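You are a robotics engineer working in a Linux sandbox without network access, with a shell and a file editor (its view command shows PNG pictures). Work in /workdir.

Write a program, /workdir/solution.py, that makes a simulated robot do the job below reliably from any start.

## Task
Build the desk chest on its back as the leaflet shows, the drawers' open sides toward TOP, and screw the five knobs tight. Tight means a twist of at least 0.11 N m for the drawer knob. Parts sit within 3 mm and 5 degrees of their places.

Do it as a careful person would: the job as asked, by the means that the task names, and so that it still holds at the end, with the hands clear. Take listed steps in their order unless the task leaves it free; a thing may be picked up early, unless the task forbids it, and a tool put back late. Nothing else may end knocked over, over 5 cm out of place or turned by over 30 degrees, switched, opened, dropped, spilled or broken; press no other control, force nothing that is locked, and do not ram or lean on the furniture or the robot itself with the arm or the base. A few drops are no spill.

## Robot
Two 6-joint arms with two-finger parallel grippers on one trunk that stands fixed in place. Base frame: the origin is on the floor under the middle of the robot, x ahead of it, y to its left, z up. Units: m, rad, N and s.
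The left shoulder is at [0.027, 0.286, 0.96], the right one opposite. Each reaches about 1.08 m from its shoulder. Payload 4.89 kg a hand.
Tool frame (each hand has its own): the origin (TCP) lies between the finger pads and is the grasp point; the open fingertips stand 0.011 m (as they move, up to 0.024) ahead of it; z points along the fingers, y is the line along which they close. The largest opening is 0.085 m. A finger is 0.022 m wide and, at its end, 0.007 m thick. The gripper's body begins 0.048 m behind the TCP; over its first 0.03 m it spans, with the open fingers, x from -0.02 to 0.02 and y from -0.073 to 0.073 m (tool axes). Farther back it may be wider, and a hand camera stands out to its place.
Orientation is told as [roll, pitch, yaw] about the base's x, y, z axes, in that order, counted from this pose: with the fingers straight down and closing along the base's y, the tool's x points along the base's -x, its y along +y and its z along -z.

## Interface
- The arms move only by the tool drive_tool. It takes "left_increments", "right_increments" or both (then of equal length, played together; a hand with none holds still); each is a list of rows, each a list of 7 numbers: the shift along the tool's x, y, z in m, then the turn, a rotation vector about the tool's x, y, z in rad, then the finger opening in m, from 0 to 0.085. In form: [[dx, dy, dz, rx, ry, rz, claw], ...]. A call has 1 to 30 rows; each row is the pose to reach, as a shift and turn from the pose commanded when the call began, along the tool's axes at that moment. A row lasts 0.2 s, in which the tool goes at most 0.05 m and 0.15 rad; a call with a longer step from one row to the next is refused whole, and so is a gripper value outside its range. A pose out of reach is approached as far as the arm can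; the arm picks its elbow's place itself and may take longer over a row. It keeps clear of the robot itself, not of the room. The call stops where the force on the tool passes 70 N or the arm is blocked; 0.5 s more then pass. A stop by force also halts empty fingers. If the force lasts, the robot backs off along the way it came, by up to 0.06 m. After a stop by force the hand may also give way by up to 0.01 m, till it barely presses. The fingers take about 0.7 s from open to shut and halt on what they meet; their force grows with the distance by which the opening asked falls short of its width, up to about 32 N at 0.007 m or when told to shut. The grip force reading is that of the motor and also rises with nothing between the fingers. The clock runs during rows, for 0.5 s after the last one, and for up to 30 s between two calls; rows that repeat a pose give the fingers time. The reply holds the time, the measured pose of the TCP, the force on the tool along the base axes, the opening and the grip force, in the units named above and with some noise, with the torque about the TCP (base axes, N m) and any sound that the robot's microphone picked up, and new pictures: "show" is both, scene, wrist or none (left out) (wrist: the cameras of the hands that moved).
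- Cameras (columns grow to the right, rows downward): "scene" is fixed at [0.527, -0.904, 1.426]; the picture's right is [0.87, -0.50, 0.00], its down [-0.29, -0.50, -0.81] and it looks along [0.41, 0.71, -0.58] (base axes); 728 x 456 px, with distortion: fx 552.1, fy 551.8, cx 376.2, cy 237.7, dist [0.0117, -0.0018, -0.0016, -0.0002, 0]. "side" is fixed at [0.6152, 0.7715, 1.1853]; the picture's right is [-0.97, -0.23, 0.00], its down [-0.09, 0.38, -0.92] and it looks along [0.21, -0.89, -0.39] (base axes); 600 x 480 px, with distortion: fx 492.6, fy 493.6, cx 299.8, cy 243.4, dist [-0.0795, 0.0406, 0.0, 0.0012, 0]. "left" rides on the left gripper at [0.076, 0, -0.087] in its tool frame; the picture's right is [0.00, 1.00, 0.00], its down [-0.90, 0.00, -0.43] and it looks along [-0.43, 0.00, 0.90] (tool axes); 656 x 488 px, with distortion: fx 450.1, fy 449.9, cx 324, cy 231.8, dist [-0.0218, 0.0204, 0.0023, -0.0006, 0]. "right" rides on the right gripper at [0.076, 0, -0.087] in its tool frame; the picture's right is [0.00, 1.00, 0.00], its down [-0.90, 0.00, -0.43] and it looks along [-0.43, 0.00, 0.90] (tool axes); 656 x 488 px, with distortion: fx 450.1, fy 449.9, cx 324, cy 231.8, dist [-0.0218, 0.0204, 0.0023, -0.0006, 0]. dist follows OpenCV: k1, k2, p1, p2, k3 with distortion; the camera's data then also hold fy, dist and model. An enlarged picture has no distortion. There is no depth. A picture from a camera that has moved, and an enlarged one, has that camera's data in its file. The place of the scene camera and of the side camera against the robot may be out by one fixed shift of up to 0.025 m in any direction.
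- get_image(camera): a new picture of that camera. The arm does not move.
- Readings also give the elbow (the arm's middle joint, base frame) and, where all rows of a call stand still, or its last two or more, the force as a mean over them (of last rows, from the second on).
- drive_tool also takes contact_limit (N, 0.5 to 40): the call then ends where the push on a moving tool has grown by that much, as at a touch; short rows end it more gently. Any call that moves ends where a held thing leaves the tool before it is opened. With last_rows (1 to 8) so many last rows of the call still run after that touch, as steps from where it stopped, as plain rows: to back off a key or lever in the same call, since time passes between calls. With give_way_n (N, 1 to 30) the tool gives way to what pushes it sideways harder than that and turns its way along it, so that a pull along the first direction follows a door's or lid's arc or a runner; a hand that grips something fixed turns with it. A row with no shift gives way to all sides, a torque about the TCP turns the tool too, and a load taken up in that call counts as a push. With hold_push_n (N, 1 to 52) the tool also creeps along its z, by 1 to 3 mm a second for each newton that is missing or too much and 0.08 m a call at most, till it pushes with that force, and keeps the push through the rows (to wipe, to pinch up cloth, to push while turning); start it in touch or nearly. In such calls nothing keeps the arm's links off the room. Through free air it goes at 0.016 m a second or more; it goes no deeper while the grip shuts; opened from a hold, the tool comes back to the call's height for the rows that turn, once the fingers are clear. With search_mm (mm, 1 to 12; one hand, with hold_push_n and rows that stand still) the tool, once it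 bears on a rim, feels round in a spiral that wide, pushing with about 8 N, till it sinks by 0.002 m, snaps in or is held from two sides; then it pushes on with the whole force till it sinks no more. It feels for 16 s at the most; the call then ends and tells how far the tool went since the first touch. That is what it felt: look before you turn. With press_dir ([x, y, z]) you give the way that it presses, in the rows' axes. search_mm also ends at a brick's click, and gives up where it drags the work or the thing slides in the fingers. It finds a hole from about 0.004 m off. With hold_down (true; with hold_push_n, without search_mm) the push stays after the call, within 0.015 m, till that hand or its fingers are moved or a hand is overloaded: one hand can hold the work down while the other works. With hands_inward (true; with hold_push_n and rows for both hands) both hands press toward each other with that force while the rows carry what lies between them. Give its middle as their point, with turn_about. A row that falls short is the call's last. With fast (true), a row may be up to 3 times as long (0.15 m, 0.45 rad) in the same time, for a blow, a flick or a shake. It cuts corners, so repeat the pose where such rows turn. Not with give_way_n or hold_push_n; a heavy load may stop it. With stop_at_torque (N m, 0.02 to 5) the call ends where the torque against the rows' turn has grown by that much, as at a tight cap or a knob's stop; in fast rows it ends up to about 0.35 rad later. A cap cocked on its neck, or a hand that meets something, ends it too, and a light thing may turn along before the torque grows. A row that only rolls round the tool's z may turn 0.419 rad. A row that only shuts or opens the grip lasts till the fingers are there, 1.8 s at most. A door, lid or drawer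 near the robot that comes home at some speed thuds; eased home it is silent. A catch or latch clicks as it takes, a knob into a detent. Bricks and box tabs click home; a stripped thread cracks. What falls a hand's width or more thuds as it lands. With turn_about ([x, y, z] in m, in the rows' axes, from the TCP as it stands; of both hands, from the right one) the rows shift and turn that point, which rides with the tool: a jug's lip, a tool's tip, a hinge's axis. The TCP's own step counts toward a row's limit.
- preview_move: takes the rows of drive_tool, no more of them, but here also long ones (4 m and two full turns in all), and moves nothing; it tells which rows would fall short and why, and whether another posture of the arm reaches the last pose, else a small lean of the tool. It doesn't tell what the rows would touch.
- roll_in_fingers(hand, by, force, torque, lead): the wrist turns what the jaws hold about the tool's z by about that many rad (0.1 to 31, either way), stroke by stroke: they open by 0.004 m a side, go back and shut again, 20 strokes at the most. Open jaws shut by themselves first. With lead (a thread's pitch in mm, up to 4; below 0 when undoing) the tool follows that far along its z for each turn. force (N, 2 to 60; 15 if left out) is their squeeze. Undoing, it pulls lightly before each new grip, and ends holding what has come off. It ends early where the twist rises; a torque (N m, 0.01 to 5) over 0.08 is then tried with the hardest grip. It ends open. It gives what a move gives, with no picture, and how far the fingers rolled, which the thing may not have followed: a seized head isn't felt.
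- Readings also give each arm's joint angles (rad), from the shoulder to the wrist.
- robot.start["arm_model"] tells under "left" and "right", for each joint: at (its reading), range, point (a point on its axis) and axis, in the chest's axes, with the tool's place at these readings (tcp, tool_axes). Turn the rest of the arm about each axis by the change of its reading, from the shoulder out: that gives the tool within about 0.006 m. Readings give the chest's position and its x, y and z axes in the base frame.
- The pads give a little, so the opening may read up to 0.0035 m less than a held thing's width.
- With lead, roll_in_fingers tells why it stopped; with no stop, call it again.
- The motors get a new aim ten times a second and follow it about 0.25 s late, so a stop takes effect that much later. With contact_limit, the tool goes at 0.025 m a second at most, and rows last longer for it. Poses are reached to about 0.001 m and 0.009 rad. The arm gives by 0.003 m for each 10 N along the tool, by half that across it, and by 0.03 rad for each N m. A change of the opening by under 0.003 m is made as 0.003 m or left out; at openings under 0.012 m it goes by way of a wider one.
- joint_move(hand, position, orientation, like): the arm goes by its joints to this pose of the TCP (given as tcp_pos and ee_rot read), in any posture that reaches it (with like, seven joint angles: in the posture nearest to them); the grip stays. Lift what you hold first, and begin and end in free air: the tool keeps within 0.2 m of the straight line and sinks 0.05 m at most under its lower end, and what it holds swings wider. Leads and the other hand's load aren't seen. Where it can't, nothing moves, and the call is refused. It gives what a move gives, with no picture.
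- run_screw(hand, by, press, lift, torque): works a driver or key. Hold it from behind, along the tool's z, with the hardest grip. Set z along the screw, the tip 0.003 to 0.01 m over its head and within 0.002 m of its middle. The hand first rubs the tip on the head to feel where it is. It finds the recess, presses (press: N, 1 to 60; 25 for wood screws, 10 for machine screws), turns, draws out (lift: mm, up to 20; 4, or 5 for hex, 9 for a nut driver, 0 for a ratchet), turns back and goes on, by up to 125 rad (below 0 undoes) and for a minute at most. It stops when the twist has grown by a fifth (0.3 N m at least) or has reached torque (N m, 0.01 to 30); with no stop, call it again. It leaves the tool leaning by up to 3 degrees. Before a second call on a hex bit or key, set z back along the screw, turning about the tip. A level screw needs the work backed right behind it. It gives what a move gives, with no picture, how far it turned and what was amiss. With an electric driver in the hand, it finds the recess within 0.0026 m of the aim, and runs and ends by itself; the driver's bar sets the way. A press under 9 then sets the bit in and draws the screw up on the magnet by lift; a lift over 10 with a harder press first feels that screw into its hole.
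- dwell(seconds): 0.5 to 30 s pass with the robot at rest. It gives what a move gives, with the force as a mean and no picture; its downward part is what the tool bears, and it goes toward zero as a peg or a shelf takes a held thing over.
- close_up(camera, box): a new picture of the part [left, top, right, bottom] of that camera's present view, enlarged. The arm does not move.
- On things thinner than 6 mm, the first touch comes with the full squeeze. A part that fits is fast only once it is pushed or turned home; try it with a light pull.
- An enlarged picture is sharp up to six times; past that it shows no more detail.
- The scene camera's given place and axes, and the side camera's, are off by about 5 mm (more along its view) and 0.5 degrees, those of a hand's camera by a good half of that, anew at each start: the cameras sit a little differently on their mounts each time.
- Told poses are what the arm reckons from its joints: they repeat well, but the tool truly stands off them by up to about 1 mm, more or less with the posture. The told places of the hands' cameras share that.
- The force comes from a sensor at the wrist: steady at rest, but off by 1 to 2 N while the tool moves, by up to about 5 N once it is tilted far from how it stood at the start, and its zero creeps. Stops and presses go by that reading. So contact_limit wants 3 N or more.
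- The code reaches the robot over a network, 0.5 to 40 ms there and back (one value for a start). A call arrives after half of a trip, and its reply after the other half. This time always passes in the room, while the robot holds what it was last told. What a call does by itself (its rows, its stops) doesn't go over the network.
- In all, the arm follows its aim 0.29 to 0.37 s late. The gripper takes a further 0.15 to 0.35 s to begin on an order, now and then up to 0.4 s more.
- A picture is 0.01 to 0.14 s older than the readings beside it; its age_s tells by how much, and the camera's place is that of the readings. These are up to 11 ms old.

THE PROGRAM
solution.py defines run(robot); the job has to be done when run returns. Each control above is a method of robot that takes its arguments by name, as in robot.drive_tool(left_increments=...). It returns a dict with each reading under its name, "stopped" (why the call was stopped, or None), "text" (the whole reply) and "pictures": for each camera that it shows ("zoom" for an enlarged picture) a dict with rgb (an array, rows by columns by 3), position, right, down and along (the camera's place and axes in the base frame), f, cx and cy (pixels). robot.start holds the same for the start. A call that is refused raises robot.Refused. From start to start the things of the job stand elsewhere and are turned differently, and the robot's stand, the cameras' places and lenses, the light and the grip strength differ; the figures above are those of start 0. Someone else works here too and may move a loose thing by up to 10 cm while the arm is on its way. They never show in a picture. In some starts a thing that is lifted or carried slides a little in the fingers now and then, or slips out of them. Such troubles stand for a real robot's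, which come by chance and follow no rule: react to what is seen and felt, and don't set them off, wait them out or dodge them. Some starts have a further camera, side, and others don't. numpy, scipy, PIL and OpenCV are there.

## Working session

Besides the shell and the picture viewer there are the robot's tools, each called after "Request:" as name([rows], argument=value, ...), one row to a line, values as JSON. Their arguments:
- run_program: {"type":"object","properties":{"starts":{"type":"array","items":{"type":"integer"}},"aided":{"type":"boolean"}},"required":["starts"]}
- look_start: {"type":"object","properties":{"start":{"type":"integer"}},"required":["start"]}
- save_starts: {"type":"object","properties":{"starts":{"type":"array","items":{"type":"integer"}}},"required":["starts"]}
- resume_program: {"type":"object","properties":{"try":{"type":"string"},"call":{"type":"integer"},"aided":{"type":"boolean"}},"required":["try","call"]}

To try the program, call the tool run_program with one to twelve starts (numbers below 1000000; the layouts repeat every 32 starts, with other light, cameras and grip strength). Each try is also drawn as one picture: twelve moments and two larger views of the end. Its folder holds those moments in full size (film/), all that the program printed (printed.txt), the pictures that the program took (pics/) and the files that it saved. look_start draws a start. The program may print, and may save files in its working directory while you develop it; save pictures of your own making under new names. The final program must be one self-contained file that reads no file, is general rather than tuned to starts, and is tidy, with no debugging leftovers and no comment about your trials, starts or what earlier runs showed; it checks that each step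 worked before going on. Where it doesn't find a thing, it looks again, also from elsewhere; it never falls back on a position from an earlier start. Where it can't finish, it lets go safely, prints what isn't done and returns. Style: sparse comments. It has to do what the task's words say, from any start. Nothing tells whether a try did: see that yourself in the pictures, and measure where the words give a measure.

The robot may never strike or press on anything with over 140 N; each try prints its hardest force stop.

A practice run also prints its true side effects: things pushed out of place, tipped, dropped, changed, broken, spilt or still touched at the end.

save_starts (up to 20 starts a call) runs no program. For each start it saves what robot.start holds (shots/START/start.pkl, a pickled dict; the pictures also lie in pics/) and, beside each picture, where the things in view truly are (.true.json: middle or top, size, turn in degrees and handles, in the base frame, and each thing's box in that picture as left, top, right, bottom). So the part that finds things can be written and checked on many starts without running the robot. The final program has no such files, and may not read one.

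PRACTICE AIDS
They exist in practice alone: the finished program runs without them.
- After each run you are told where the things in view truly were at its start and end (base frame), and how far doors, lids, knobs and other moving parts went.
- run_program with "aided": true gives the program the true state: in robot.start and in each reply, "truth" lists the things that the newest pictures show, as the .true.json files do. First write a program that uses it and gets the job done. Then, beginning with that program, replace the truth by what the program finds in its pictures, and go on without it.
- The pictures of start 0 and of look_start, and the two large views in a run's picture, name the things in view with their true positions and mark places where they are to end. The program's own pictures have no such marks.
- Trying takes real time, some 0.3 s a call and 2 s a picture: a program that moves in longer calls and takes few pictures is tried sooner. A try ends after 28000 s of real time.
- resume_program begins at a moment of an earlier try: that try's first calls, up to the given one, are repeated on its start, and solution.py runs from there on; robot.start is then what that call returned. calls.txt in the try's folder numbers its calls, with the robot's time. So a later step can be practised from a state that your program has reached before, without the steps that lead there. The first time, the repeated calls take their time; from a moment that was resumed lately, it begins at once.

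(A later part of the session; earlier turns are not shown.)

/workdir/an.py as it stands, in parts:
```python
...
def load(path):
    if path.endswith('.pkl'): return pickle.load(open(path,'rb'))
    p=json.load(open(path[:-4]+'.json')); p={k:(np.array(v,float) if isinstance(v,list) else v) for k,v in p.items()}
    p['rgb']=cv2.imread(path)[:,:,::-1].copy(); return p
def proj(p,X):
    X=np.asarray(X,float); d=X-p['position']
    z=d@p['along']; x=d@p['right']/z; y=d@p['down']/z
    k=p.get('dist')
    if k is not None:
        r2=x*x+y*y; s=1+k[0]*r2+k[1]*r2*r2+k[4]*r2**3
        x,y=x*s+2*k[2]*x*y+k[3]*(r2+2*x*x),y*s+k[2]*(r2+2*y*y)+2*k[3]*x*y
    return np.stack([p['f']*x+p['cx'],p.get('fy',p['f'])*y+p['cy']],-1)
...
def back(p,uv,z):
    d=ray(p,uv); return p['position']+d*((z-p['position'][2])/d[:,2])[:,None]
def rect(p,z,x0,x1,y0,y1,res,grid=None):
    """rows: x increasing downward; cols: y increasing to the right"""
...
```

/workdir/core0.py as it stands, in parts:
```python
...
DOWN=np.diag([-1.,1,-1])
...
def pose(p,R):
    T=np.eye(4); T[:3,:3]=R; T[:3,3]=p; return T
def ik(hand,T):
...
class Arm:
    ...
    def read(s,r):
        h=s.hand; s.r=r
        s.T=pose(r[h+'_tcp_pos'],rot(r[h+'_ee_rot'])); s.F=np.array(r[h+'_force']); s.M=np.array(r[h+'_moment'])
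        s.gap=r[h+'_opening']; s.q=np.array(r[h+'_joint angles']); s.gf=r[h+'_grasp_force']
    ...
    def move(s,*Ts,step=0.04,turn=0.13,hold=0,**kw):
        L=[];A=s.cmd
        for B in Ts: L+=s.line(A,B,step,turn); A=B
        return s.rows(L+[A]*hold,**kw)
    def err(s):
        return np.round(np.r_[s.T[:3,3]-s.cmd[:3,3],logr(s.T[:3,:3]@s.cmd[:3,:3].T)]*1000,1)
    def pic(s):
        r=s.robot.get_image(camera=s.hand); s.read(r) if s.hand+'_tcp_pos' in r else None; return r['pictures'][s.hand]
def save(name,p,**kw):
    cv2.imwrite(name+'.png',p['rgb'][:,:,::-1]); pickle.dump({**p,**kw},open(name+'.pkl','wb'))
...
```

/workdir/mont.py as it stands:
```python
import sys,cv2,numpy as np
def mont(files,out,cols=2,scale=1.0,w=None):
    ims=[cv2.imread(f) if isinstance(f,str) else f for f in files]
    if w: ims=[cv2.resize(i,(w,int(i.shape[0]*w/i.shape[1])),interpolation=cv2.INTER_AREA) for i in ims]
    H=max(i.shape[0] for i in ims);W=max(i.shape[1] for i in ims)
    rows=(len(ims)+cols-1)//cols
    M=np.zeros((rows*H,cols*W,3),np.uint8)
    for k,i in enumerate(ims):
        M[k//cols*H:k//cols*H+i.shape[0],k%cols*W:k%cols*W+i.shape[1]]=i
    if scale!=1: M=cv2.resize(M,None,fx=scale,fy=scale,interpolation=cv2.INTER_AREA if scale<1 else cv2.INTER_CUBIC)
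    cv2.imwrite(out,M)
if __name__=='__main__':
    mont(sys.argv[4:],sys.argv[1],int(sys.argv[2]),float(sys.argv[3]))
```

View /workdir/tmp/m.png

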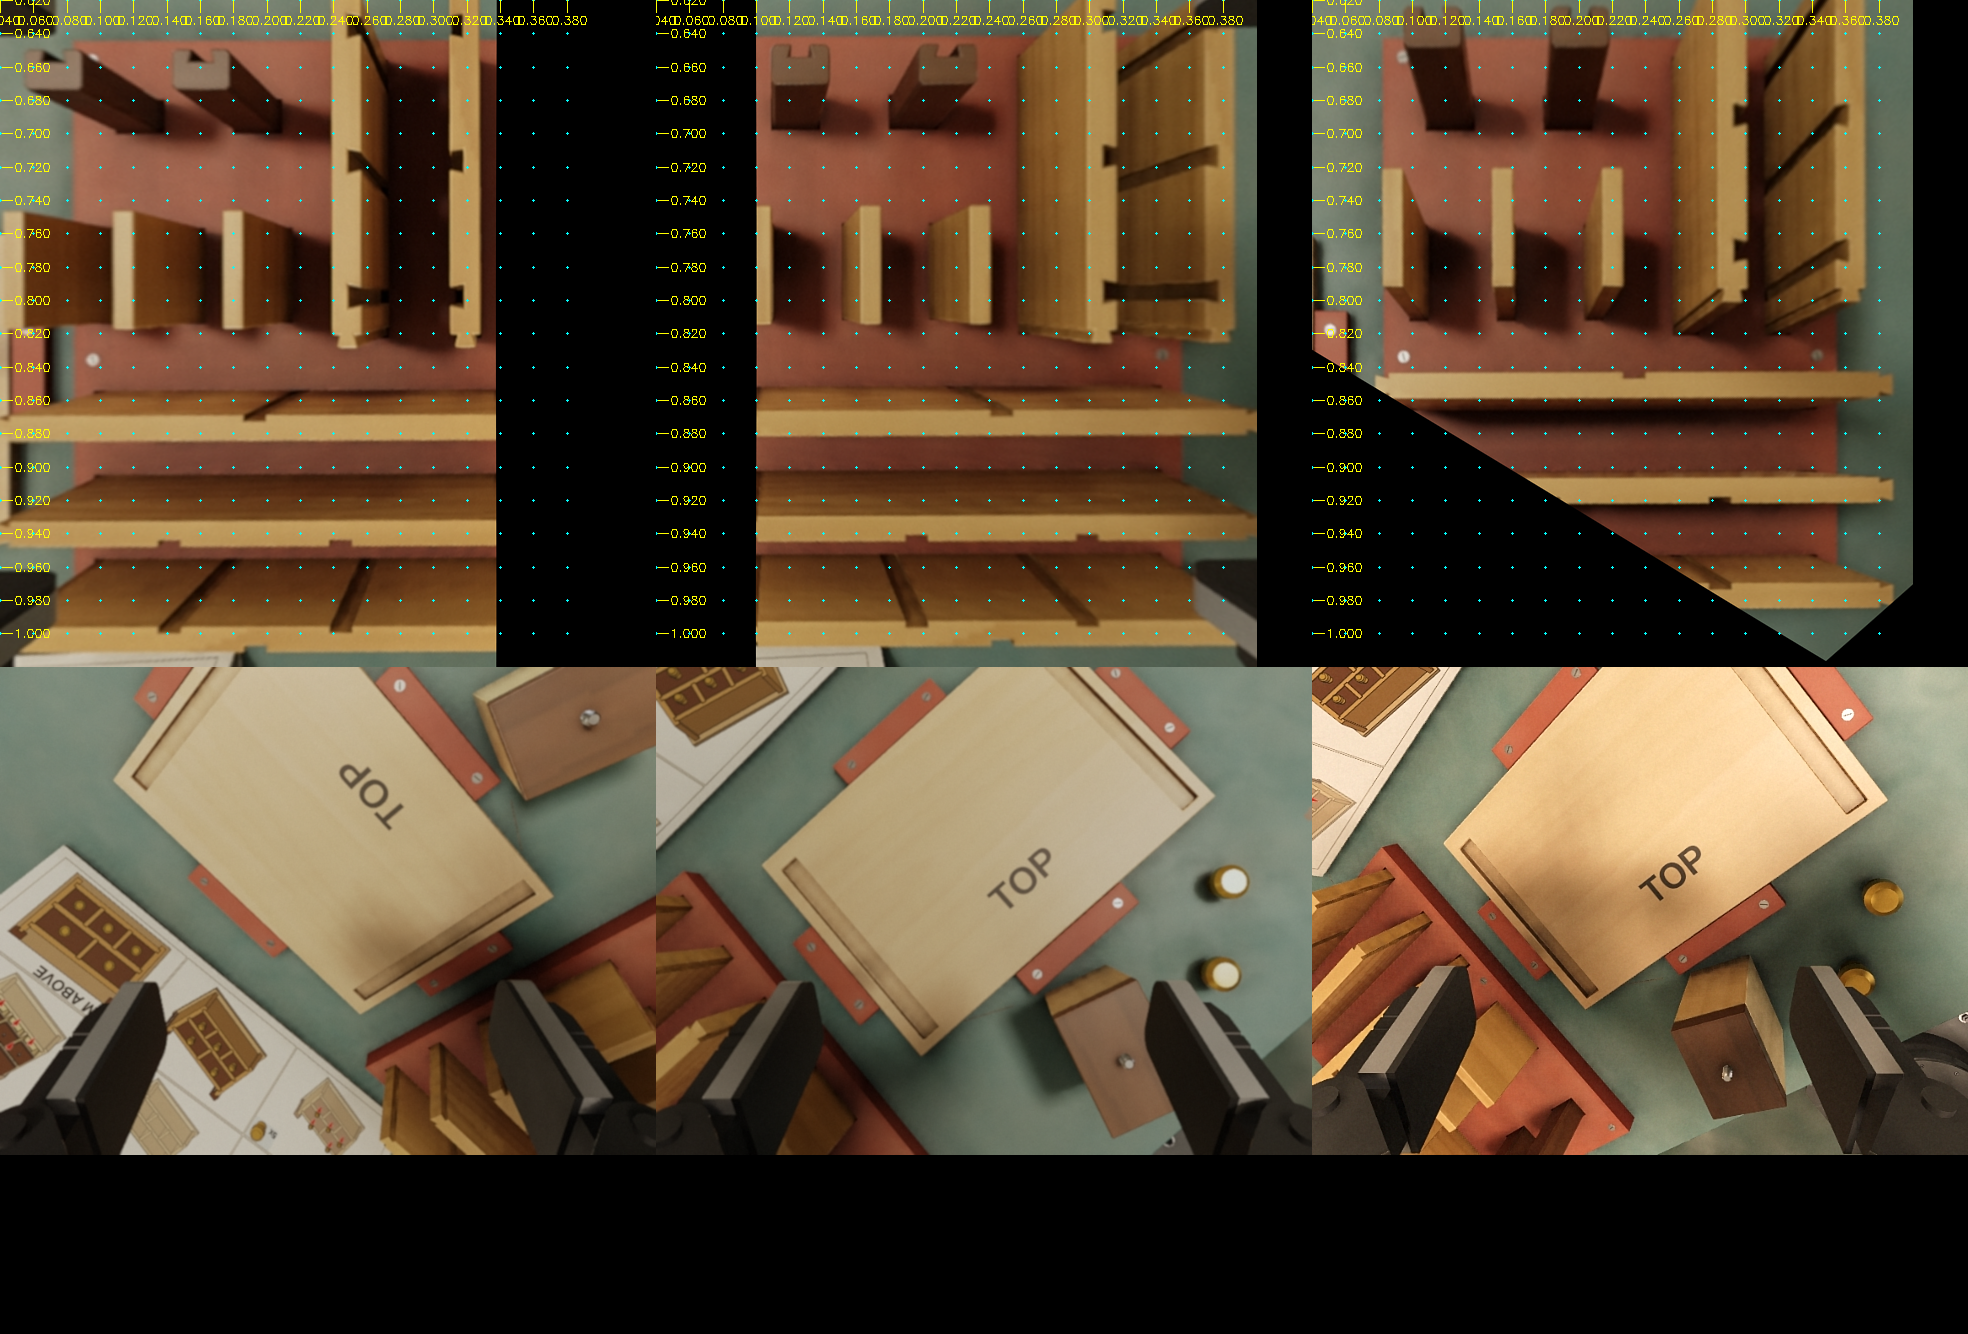

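```bash
cd /workdir; cat > ba.py <<'E'
from an import *
import sys
from scipy.optimize import least_squares
from scipy.spatial.transform import Rotation as Rot
rv=lambda v: Rot.from_rotvec(v).as_matrix()
def corr(p,c):
    q=dict(p); R=np.stack([p['right'],p['down'],p['along']],1)
    U,_,V=np.linalg.svd(R); R=U@V
    q['position']=p['position']+R@c[:3]; R=R@rv(c[3:6]); q['right'],q['down'],q['along']=R.T; return q
def screw(p,X,rad=0.008):
    res=0.0002; g=np.arange(-rad-0.006,rad+0.006,res); A,B=np.meshgrid(g,g,indexing='ij')
    uv=proj(p,np.stack([X[0]+A,X[1]+B,X[2]+0*A],-1)).astype(np.float32)
    h,w=p['rgb'].shape[:2]; c=proj(p,X)
    if not(12<c[0]<w-12 and 12<c[1]<h-12): return None
    im=cv2.remap(p['rgb'].astype(np.float32),uv[...,0],uv[...,1],cv2.INTER_CUBIC,borderMode=cv2.BORDER_REPLICATE)
    f=(im[...,0]-im[...,1])/(im[...,0]+im[...,1]+10)
    k=np.arange(-30,31)*res; r=np.hypot(*np.meshgrid(k,k))
    K=(r>0.004)*(r<0.0058)*1.; K=K/K.sum()-(r<0.0032)/(r<0.0032).sum()
    s=cv2.filter2D(f,-1,K.astype(np.float32)); s[np.hypot(A,B)>rad]=0
    i,j=np.unravel_index(s.argmax(),s.shape)
    if s[i,j]<0.1: return None
    c=np.array([A[i,j],B[i,j]])
    for _ in range(4):
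        r=np.hypot(A-c[0],B-c[1]); ring=f[(r>0.0045)&(r<0.006)]; bg=np.median(ring); fg=np.median(f[r<0.0025])
        if ring.std()>0.25*(bg-fg): return None
        wgt=np.clip(((bg-f)/(bg-fg)-0.25)*2,0,1)*(r<0.005); c=np.array([(wgt*A).sum(),(wgt*B).sum()])/wgt.sum()
    return proj(p,X+[c[0],c[1],0])
S0=np.array([[-.035,-.151],[.021,-.151],[-.035,.151],[.021,.151],[.104,-.038],[.104,.038],[-.104,-.038],[-.104,.038]])
S0=np.c_[S0,np.full(8,0.7495)]
S0=np.r_[S0,[[-0.015,0.194,0.76],[-0.015,0.444,0.76],[-0.195,0.194,0.76]]]
if __name__=='__main__':
  for d,o in (('runs/006_start1',[0.849,-0.1,0]),('runs/006_start9',[0.849,0.05,0])):
    for h in 'lr':
        P=[load(f) for f in sorted(glob.glob(f'{d}/{h}[0-9][0-9].pkl'))]
        S=S0+o
        obs=[(i,j,screw(p,X)) for i,p in enumerate(P) for j,X in enumerate(S)]; obs=[o_ for o_ in obs if o_[2] is not None]
        def res(x):
            Q=[corr(p,x[:6]) for p in P]; X=S+x[6:].reshape(-1,3)
            return np.r_[np.concatenate([proj(Q[i],X[j])-uv for i,j,uv in obs]),x[6:]*10]
        r=least_squares(res,np.zeros(6+S.size),x_scale=0.001,loss='soft_l1',f_scale=0.5)
        e=r.fun[:2*len(obs)].reshape(-1,2)
        print(d,h,len(obs),'cam',np.round(r.x[:6]*1000,2),'rms',e.std().round(2))
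        X=S+r.x[6:].reshape(-1,3)-o
        print(np.round(X.T*1000,1))
        for i in range(len(P)):
            m=[k for k,o_ in enumerate(obs) if o_[0]==i]
            if m: print(' ',i,len(m),e[m].mean(0).round(2),e[m].std(0).round(2),end=';')
        print()
E
python3 ba.py
```

```text
runs/006_start1 l 47 cam [-0.4  -1.23  4.99  0.51 -2.55  2.5 ] rms 0.21
[[ -33.1   22.8  -33.2   22.8  106.7  106.7 -101.8 -101.7  -15.3  -15.3
  -193.2]
 [-151.8 -151.2  150.1  150.1  -38.7   37.4  -38.5   37.5  196.5  442.8
   197. ]
 [ 748.5  749.1  748.7  748.6  748.6  748.5  749.1  749.1  757.6  757.3
   758.2]]
  0 7 [ 0.06 -0.17] [0.11 0.11];  1 7 [ 0.08 -0.21] [0.15 0.09];  2 7 [-0.17  0.38] [0.09 0.1 ];  3 8 [-0.11  0.26] [0.18 0.17];  4 7 [ 0.07 -0.14] [0.11 0.09];  5 2 [ 0.07 -0.01] [0.15 0.1 ];  6 4 [ 0.04 -0.07] [0.08 0.12];  7 1 [0.08 0.18] [0. 0.];  8 4 [ 0.03 -0.09] [0.07 0.07];
runs/006_start1 r 58 cam [  1.37   5.62 -23.29  -1.62  -0.63   0.9 ] rms 0.15
[[ -36.2   24.1  -35.    25.4  114.9  115.1 -109.6 -109.3  -15.3  -15.
  -201.1]
 [-164.1 -164.4  160.3  160.1  -43.6   38.3  -42.6   39.2  210.3  444.
   200.6]
 [ 750.6  750.4  749.5  749.5  749.7  749.7  750.3  749.9  759.   760.
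   769.9]]
  0 7 [-0.02 -0.12] [0.14 0.09];  1 7 [-0.1 -0.1] [0.11 0.11];  2 7 [-0.03  0.02] [0.18 0.12];  3 9 [-0.01  0.12] [0.05 0.2 ];  4 8 [-0.01  0.09] [0.21 0.13];  5 7 [ 0.2  -0.04] [0.1  0.09];  6 6 [-0.02  0.04] [0.07 0.06];  7 7 [ 0.01 -0.03] [0.04 0.09];
runs/006_start9 l 54 cam [-1.45  1.13 -2.77 -4.78 -2.39  0.66] rms 0.12
[[ -32.5   23.5  -32.3   23.7  107.3  107.3 -101.  -101.   -14.2  -14.2
  -192.8]
 [-151.  -151.1  150.1  150.   -38.6   37.3  -38.4   37.7  196.4  442.4
   197. ]
 [ 749.7  749.8  749.7  749.8  749.7  749.9  749.8  749.9  758.8  759.3
   757.8]]
  0 6 [0.06 0.11] [0.05 0.1 ];  1 6 [-0.14  0.04] [0.09 0.04];  2 6 [ 0.16 -0.08] [0.05 0.07];  3 5 [ 0.05 -0.11] [0.05 0.1 ];  4 3 [0.03 0.04] [0.05 0.01];  5 9 [-0.15  0.01] [0.1  0.06];  6 7 [0.1  0.07] [0.08 0.11];  7 5 [-0.11  0.  ] [0.09 0.02];  8 7 [ 0.03 -0.06] [0.03 0.08];
runs/006_start9 r 38 cam [ 0.56 -1.3   1.24 -2.74  5.18 -0.21] rms 0.13
[[ -31.7   23.8  -32.2   23.8  106.6  106.8  -99.8  -99.9  -15.   -15.
  -195. ]
 [-151.7 -151.6  149.2  149.   -40.    35.7  -40.3   35.2  194.   444.
   194. ]
 [ 749.5  749.3  746.9  747.2  749.   748.7  749.7  749.3  760.   760.
   760. ]]
  0 4 [ 0.09 -0.04] [0.05 0.08];  1 6 [-0.05  0.1 ] [0.08 0.09];  2 8 [0.09 0.01] [0.09 0.14];  3 6 [-0.12 -0.15] [0.1  0.08];  4 4 [ 0.09 -0.11] [0.06 0.07];  5 4 [-0.14  0.08] [0.09 0.12];  6 2 [ 0.02 -0.08] [0.02 0.  ];  7 4 [0.03 0.14] [0.08 0.04];
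```

```bash
cd /workdir
cat >> core0.py <<'E'
def aim(A,X,d,az,el):
    # camera looks at X from distance d; az = heading of the view, el = downward angle
    al=np.array([np.cos(az)*np.cos(el),np.sin(az)*np.cos(el),-np.sin(el)])
    Rm=rv([0,0,az])@rv([0,-(np.pi/2-el-0.444),0])@DOWN
    return pose(np.array(X)-al*d-Rm@[0.076,0,-0.087],Rm)
def tr(T,d):
    T=T.copy(); T[:3,3]+=d; return T
def log(A,tag):
    t=A.r['text']; extra=[l for l in t.split('\n') if not l.startswith(('left_','right_','chest','time'))]
    print(tag,'t%.0f'%A.r['time'],np.round(A.T[:3,3],4),'e',A.err(),'F',A.F,'M',A.M,'g',A.gap,A.gf,' | '.join(extra)[:300])
E
cat > exp.py <<'E'
def run(robot):
    np.set_printoptions(suppress=True,linewidth=200)
    L,R=Arm(robot,'left'),Arm(robot,'right')
    R.move(aim(R,[0.85,-0.02,0.79],0.42,1.2,0.75))
    def side(y0,y1,t,name):
        Rm=rv([0,-t,0])@DOWN
        G=pose([0.7395,y0,0.828],Rm)
        L.move(tr(G,[0,0,0.12]),claw=0.034); L.move(G,step=0.02,hold=1); log(L,'at')
        L.move(G,claw=0.0); log(L,'shut')
        L.move(tr(G,[0,0,0.03]),step=0.01); log(L,'lift')
        L.move(tr(G,[0,0,0.11]))
        save(name+'_hand',L.pic(),T=L.T)
        P=pose([0.8486,y1,0.828+0.003],Rm)
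        L.move(tr(P,[0,0,0.11]),tr(P,[0,0,0.012]),hold=2); log(L,'over')
        save(name+'_over',L.pic(),T=L.T); save(name+'_overR',R.pic(),T=R.T)
        L.move(tr(P,[0,0,-0.006]),step=0.002,contact_limit=6); log(L,'touch')
        L.move(L.cmd,hold=3); log(L,'rest')
        L.move(tr(L.cmd,[0,0,-0.006]),step=0.001,contact_limit=20); log(L,'push')
        L.move(L.cmd,hold=3); log(L,'rest')
        save(name+'_inR',R.pic(),T=R.T)
        L.move(tr(L.cmd,[0,0,0.007]),step=0.001,contact_limit=30); log(L,'pull')
        L.move(L.cmd,hold=3); log(L,'rest')
        L.move(tr(P,[0,0,-0.003]),step=0.001,contact_limit=10); log(L,'again')
        L.move(L.cmd,claw=0.034); L.move(tr(L.cmd,[0,0,0.12]))
    side(0.265,-0.2233,0.8,'b')
    side(0.32,0.0233,0.0,'a')
    save('end',R.pic())
E
cat core0.py exp.py > solution.py; python3 - <<'E'
exec(open('/workdir/core0.py').read())
for z in (0.83,0.94):
  for t in (0.6,0.7,0.8,0.9,1.0):
    print(z,t,[round(ik('left',pose([x,-0.2233,z],rv([0,-t,0])@DOWN))[1],3) for x in (0.85,0.9)])
print(ik('right',aim(None,[0.85,-0.02,0.79],0.42,1.2,0.75)),aim(None,[0.85,-0.02,0.79],0.42,1.2,0.75))
E
```

```text
0.83 0.6 [np.float64(-0.003), np.float64(-0.04)]
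0.83 0.7 [np.float64(0.007), np.float64(-0.03)]
0.83 0.8 [np.float64(0.013), np.float64(-0.023)]
0.83 0.9 [np.float64(0.017), np.float64(-0.019)]
0.83 1.0 [np.float64(0.017), np.float64(-0.019)]
0.94 0.6 [np.float64(-0.013), np.float64(-0.05)]
0.94 0.7 [np.float64(-0.001), np.float64(-0.037)]
0.94 0.8 [np.float64(0.009), np.float64(-0.027)]
0.94 0.9 [np.float64(0.016), np.float64(-0.02)]
0.94 1.0 [np.float64(0.02), np.float64(-0.016)]
(array([-0.01129645,  0.49967421,  0.        ,  1.32498448,  1.96298036,
        1.21917342, -1.18668621]), np.float64(0.17250704487000434)) [[-0.3369377  -0.93203909  0.13332716  0.77585081]
 [-0.86665484  0.36235775  0.34293766 -0.21072296]
 [-0.36794343  0.         -0.92984818  1.02335519]
 [ 0.          0.          0.          1.        ]]
```

```bash
cd /workdir; python3 - <<'E'
s=open('exp.py').read()
s=s.replace("R.move(aim(R,[0.85,-0.02,0.79],0.42,1.2,0.75))","R.move(aim(R,[0.85,-0.22,0.78],0.38,1.4,0.65))")
s=s.replace("    side(0.32,0.0233,0.0,'a')","    L.move(pose([0.75,0.2,1.0],DOWN)); R.move(aim(R,[0.85,0.02,0.78],0.45,1.4,0.75))\n    side(0.32,0.0233,0.0,'a')")
open('exp.py','w').write(s)
E
cat core0.py exp.py > solution.py
```

```text
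(no output)
```

Request:
run_program(starts=[1])

```text
start 1: the program ran to its end; ended at 64 s after 42 calls; force stops 0; side effects: none; picture: runs/007_start1/film.png
truly, at the start (base frame, m): chest side middle [0.739, 0.32, 0.789], turned 90.0 degrees; chest side middle [0.739, 0.265, 0.789], turned -90.0 degrees; chest top middle [0.91, 0.22, 0.787], turned -90.0 degrees; chest shelf middle [0.96, 0.22, 0.787], turned -90.0 degrees; chest floor middle [0.86, 0.22, 0.787], turned -90.0 degrees; drawer divider middle [0.785, 0.21, 0.786], turned -90.0 degrees; drawer divider middle [0.785, 0.158, 0.786], turned -90.0 degrees; drawer divider middle [0.785, 0.106, 0.786], turned -90.0 degrees; chest foot middle [0.69, 0.195, 0.787], turned -90.0 degrees; chest foot middle [0.69, 0.125, 0.787], turned -90.0 degrees; small drawer middle [0.693, -0.07, 0.787], turned 165.0 degrees; small drawer middle [0.651, -0.451, 0.787], turned -63.0 degrees; small drawer middle [0.858, -0.515, 0.787], turned 99.0 degrees; wide drawer middle [0.92, -0.416, 0.787], turned 11.0 degrees; wide drawer middle [1.019, -0.565, 0.787], turned 165.0 degrees; drawer knob middle [0.71, -0.202, 0.751], turned -125.0 degrees
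truly, at the end (base frame, m): chest side middle [0.849, 0.023, 0.79], turned 90.0 degrees; chest side middle [0.849, -0.223, 0.79], turned -90.0 degrees; chest top middle [0.91, 0.22, 0.787], turned -90.0 degrees; chest shelf middle [0.96, 0.22, 0.787], turned -90.0 degrees; chest floor middle [0.86, 0.22, 0.787], turned -90.0 degrees; drawer divider middle [0.785, 0.21, 0.786], turned -90.0 degrees; drawer divider middle [0.785, 0.158, 0.786], turned -90.0 degrees; drawer divider middle [0.785, 0.106, 0.786], turned -90.0 degrees; chest foot middle [0.69, 0.195, 0.787], turned -90.0 degrees; chest foot middle [0.69, 0.125, 0.787], turned -90.0 degrees; small drawer middle [0.693, -0.07, 0.787], turned 165.0 degrees; small drawer middle [0.651, -0.451, 0.787], turned -63.0 degrees; small drawer middle [0.858, -0.515, 0.787], turned 99.0 degrees; wide drawer middle [0.92, -0.416, 0.787], turned 11.0 degrees; wide drawer middle [1.019, -0.565, 0.787], turned 165.0 degrees; drawer knob middle [0.71, -0.202, 0.751], turned -125.0 degrees
rest t28 [ 0.8492 -0.2237  0.8292] e [ 0.2  0.2 -0.5  0.   4.   2. ] F [ 1.4 -2.4 -0.7] M [0.33 0.24 0.24] g 0.0141 28.7 left joints allow a turn about the tool's z of: [3.491, -2.443]
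again t29 [ 0.8488 -0.2234  0.8286] e [ 0.2 -0.1  0.6 -1.4 -3.  -1.4] F [ 2.5 -3.2  0.9] M [0.24 0.13 0.19] g 0.0141 29.1 left joints allow a turn about the tool's z of: [3.491, -2.443]
at t40 [0.7394 0.3204 0.828 ] e [-0.1  0.4  0.  -2.   5.  -2. ] F [ 0.6 -0.5  0.2] M [0.08 0.08 0.02] g 0.0343 0.1 left joints allow a turn about the tool's z of: [2.967, -2.967]
shut t42 [0.7394 0.3204 0.828 ] e [-0.1  0.4  0.  -2.   5.  -2. ] F [ 0.8 -0.6  0.4] M [0.04 0.11 0.02] g 0.0141 28.8 left joints allow a turn about the tool's z of: [2.967, -2.967]
lift t43 [0.739  0.3203 0.857 ] e [-0.5  0.3 -1.  -2.   5.  -2. ] F [ 0.6  0.5 -1.4] M [-0.08  0.08 -0.01] g 0.0141 28.9 left joints allow a turn about the tool's z of: [2.967, -2.967]
over t48 [0.8483 0.0232 0.8422] e [-0.3 -0.1 -0.8 -2.   5.  -2. ] F [ 1.  -0.3 -1.2] M [0.05 0.14 0.03] g 0.0141 29.0 left joints allow a turn about the tool's z of: [3.316, -2.618]
touch t51 [0.8489 0.0237 0.8289] e [0. 0. 0. 0. 0. 0.] F [ 1.  -0.3  1. ] M [0.02 0.06 0.03] g 0.0141 29.1 left joints allow a turn about the tool's z of: [3.316, -2.618] | stopped in row 10 (left hand): the force on the tool changed by as much as was asked; the commanded pose now lies on the row's line, as far along as the tool got
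rest t52 [0.8489 0.0237 0.8289] e [0. 0. 0. 0. 0. 0.] F [ 0.4 -0.1  0.4] M [0.02 0.05 0.04] g 0.0141 28.0 left joints allow a turn about the tool's z of: [3.316, -2.618]
push t54 [0.8489 0.0237 0.8289] e [0. 0. 6. 0. 0. 0.] F [-1.2  0.6  9.8] M [0.04 0.26 0.03] g 0.0141 28.6 left joints allow a turn about the tool's z of: [3.316, -2.618]
rest t56 [0.849  0.0237 0.8289] e [0.1 0.  6.  0.  0.  0. ] F [-1.1  0.4  9.9] M [0.08 0.26 0.03] g 0.0141 29.0 left joints allow a turn about the tool's z of: [3.316, -2.618]
pull t58 [0.8489 0.0237 0.8293] e [ 0.   0.  -0.6 -0.  -0.  -2. ] F [ 0.2 -0.3 -1.2] M [0.04 0.03 0.02] g 0.0141 28.8 left joints allow a turn about the tool's z of: [3.316, -2.618]
rest t60 [0.8489 0.0236 0.8295] e [ 0.  -0.1 -0.4 -0.  -0.  -2. ] F [ 0.1 -0.3 -1.1] M [0.04 0.02 0.02] g 0.0141 28.8 left joints allow a turn about the tool's z of: [3.316, -2.618]
again t61 [0.8486 0.023  0.829 ] e [ 0.  -0.3  1.   2.   3.  -0. ] F [ 1.5 -0.5  2.1] M [-0.07  0.24  0.06] g 0.0141 28.7 left joints allow a turn about the tool's z of: [3.316, -2.618]
```

```bash
cd /workdir; d=runs/007_start1; sed 's/left joints allow[^|]*//' $d/printed.txt | head -12; python3 mont.py tmp/m.png 3 0.9 $d/{b_hand,b_over,b_overR,a_hand,a_over,end}.png; tail -3 $d/calls.txt
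```

```text
at t7 [0.7399 0.2647 0.8278] e [ 0.4 -0.3 -0.2  1.4 -0.   1.4] F [ 0.9 -2.6 -0.3] M [0.34 0.1  0.26] g 0.0343 0.1 
shut t9 [0.7399 0.2648 0.8278] e [ 0.4 -0.2 -0.2  1.4 -0.   1.4] F [ 0.6 -2.1  1.2] M [0.31 0.29 0.23] g 0.0141 28.6 
lift t10 [0.7398 0.2647 0.8579] e [ 0.3 -0.3 -0.1  1.4 -0.   1.4] F [ 1.2 -3.  -2.2] M [0.37 0.08 0.28] g 0.0141 28.8 
over t16 [ 0.8485 -0.2236  0.8429] e [-0.1 -0.3 -0.1  1.4 -0.   1.4] F [ 1.3 -2.7 -1.4] M [0.35 0.17 0.28] g 0.0141 28.4 
touch t19 [ 0.849  -0.2239  0.8287] e [0. 0. 0. 0. 0. 0.] F [ 1.2 -1.8  1.2] M [0.3  0.11 0.18] g 0.0141 28.4 | stopped in row 10 (left hand): the force on the tool changed by as much as was asked; the commanded pose now lies on the row's line, as far along as the tool got
rest t20 [ 0.8492 -0.2238  0.8288] e [ 0.2  0.1  0.1  0.   2.  -0. ] F [ 0.7 -2.   0.5] M [0.29 0.13 0.2 ] g 0.0141 29.2 
push t23 [ 0.8489 -0.2236  0.8287] e [-0.1  0.3  6.  -1.4  0.   0.6] F [ 0.8 -1.3  9.8] M [0.38 0.3  0.22] g 0.0141 29.0 
rest t24 [ 0.8489 -0.2236  0.8287] e [-0.1  0.3  6.  -1.4  0.   0.6] F [ 1.1 -1.6  9.6] M [0.38 0.26 0.17] g 0.0141 29.2 
pull t26 [ 0.849  -0.2237  0.829 ] e [ 0.   0.2 -0.7  0.   4.   2. ] F [ 1.5 -2.5 -0.9] M [0.31 0.19 0.23] g 0.0141 28.7 
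rest t28 [ 0.8492 -0.2237  0.8292] e [ 0.2  0.2 -0.5  0.   4.   2. ] F [ 1.4 -2.4 -0.7] M [0.33 0.24 0.24] g 0.0141 28.7 
again t29 [ 0.8488 -0.2234  0.8286] e [ 0.2 -0.1  0.6 -1.4 -3.  -1.4] F [ 2.5 -3.2  0.9] M [0.24 0.13 0.19] g 0.0141 29.1 
at t40 [0.7394 0.3204 0.828 ] e [-0.1  0.4  0.  -2.   5.  -2. ] F [ 0.6 -0.5  0.2] M [0.08 0.08 0.02] g 0.0343 0.1 
40 62.2 s drive_tool
41 63.5 s drive_tool
42 63.5 s get_image
```

View /workdir/tmp/m.png

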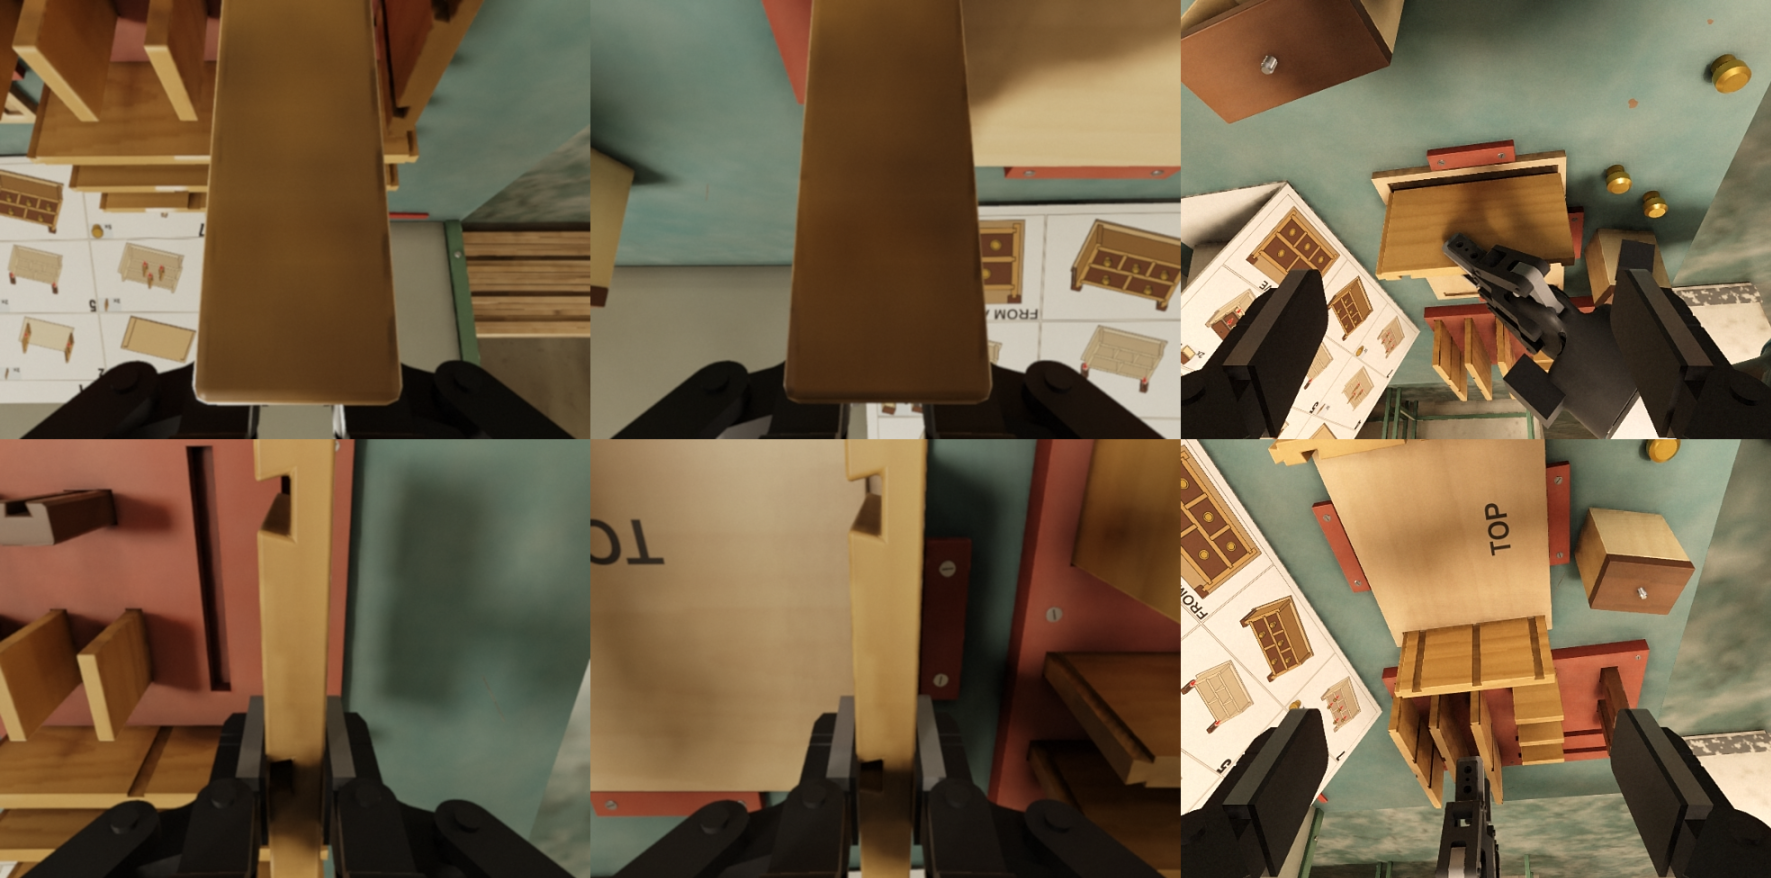

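```bash
cd /workdir; cat > ba2.py <<'E'
from ba import *
def model(m):
    a,b,c,d,e,z=m[:6]
    S=[[a-0.028,-b,z],[a+0.028,-b,z],[a-0.028,b,z],[a+0.028,b,z],[c+d,-e,z],[c+d,e,z],[c-d,-e,z],[c-d,e,z],[m[6],m[7],m[10]],[m[6],m[8],m[10]],[m[9],m[7],m[10]]]
    return np.array(S)
m0=np.array([-0.0045,0.1505,0.003,0.104,0.038,0.7485,-0.0145,0.1965,0.4425,-0.193,0.758])
sets=[(sorted(glob.glob('runs/006_start1/l[0-9][0-9].pkl'))+['runs/007_start1/a_over.pkl']+['runs/005_start1/r%d.pkl'%i for i in range(5)],[0.849,-0.1,0]),
(sorted(glob.glob('runs/006_start1/r[0-9][0-9].pkl'))+['runs/005_start1/p%d.pkl'%i for i in range(3)]+['runs/007_start1/end.pkl','runs/007_start1/a_overR.pkl'],[0.849,-0.1,0]),
(sorted(glob.glob('runs/006_start9/l[0-9][0-9].pkl')),[0.849,0.05,0]),(sorted(glob.glob('runs/006_start9/r[0-9][0-9].pkl')),[0.849,0.05,0])]
D=[]
for fs,o in sets:
    P=[load(f) for f in fs]; S=model(m0)+o
    obs=[(i,j,screw(p,X)) for i,p in enumerate(P) for j,X in enumerate(S)]; D.append((P,[o_ for o_ in obs if o_[2] is not None],np.array(o)))
def res(x):
    out=[]; M=model(m0+x[:11])
    for k,(P,obs,o) in enumerate(D):
        y=x[11+10*k:21+10*k]; Q=[corr(p,y[:6]) for p in P]; X=M@rv([0,0,y[9]]).T+o+y[6:9]
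        out+=[proj(Q[i],X[j])-uv for i,j,uv in obs]+[y[6:9]*100]
    return np.concatenate(out)
r=least_squares(res,np.zeros(51),x_scale=0.001,loss='soft_l1',f_scale=0.5)
print(np.round((m0+r.x[:11])*1000,2),r.fun.std())
print(np.round(r.x[11:].reshape(4,10)*1000,2))
np.save('tmp/cal1.npy',r.x[11:].reshape(4,10))
E
python3 ba2.py; python3 - <<'E'
from ba import *
from mont import mont
C=np.load('tmp/cal1.npy')
d='runs/005_start1/'
L=lambda n,k=0: corr(load(d+n+'.pkl'),C[k][:6])
a=rect(L('r0_z0'),0.834,0.72,0.83,0.25,0.335,0.0001,0.005)
b=rect(load('runs/006_start1/l08.pkl'),0.834,0.72,0.83,0.25,0.335,0.0001,0.005)
b=rect(corr(load('runs/006_start1/l06.pkl'),C[0]),0.834,0.645,0.755,0.25,0.335,0.0001,0.005)
mont([a,b],'tmp/m.png',2)
E
```

```text
[  -4.76  150.57    2.76  104.07   37.99  749.59  -14.84  196.98  443.08
 -192.78  758.48] 0.2223056980686708
[[-0.8  -1.88  4.65 -1.92 -1.52  3.08 -0.53 -0.42 -0.28  0.09]
 [ 1.04  0.98  2.34 -3.25  0.17  0.52 -0.2  -2.1   0.19 -2.83]
 [-1.43  1.19 -2.75 -4.69 -2.43  0.56  0.36 -0.49  0.31 -0.9 ]
 [ 0.5  -1.2  -1.89 -3.77  5.59 -1.74  0.37 -1.1  -0.21  2.45]]
```

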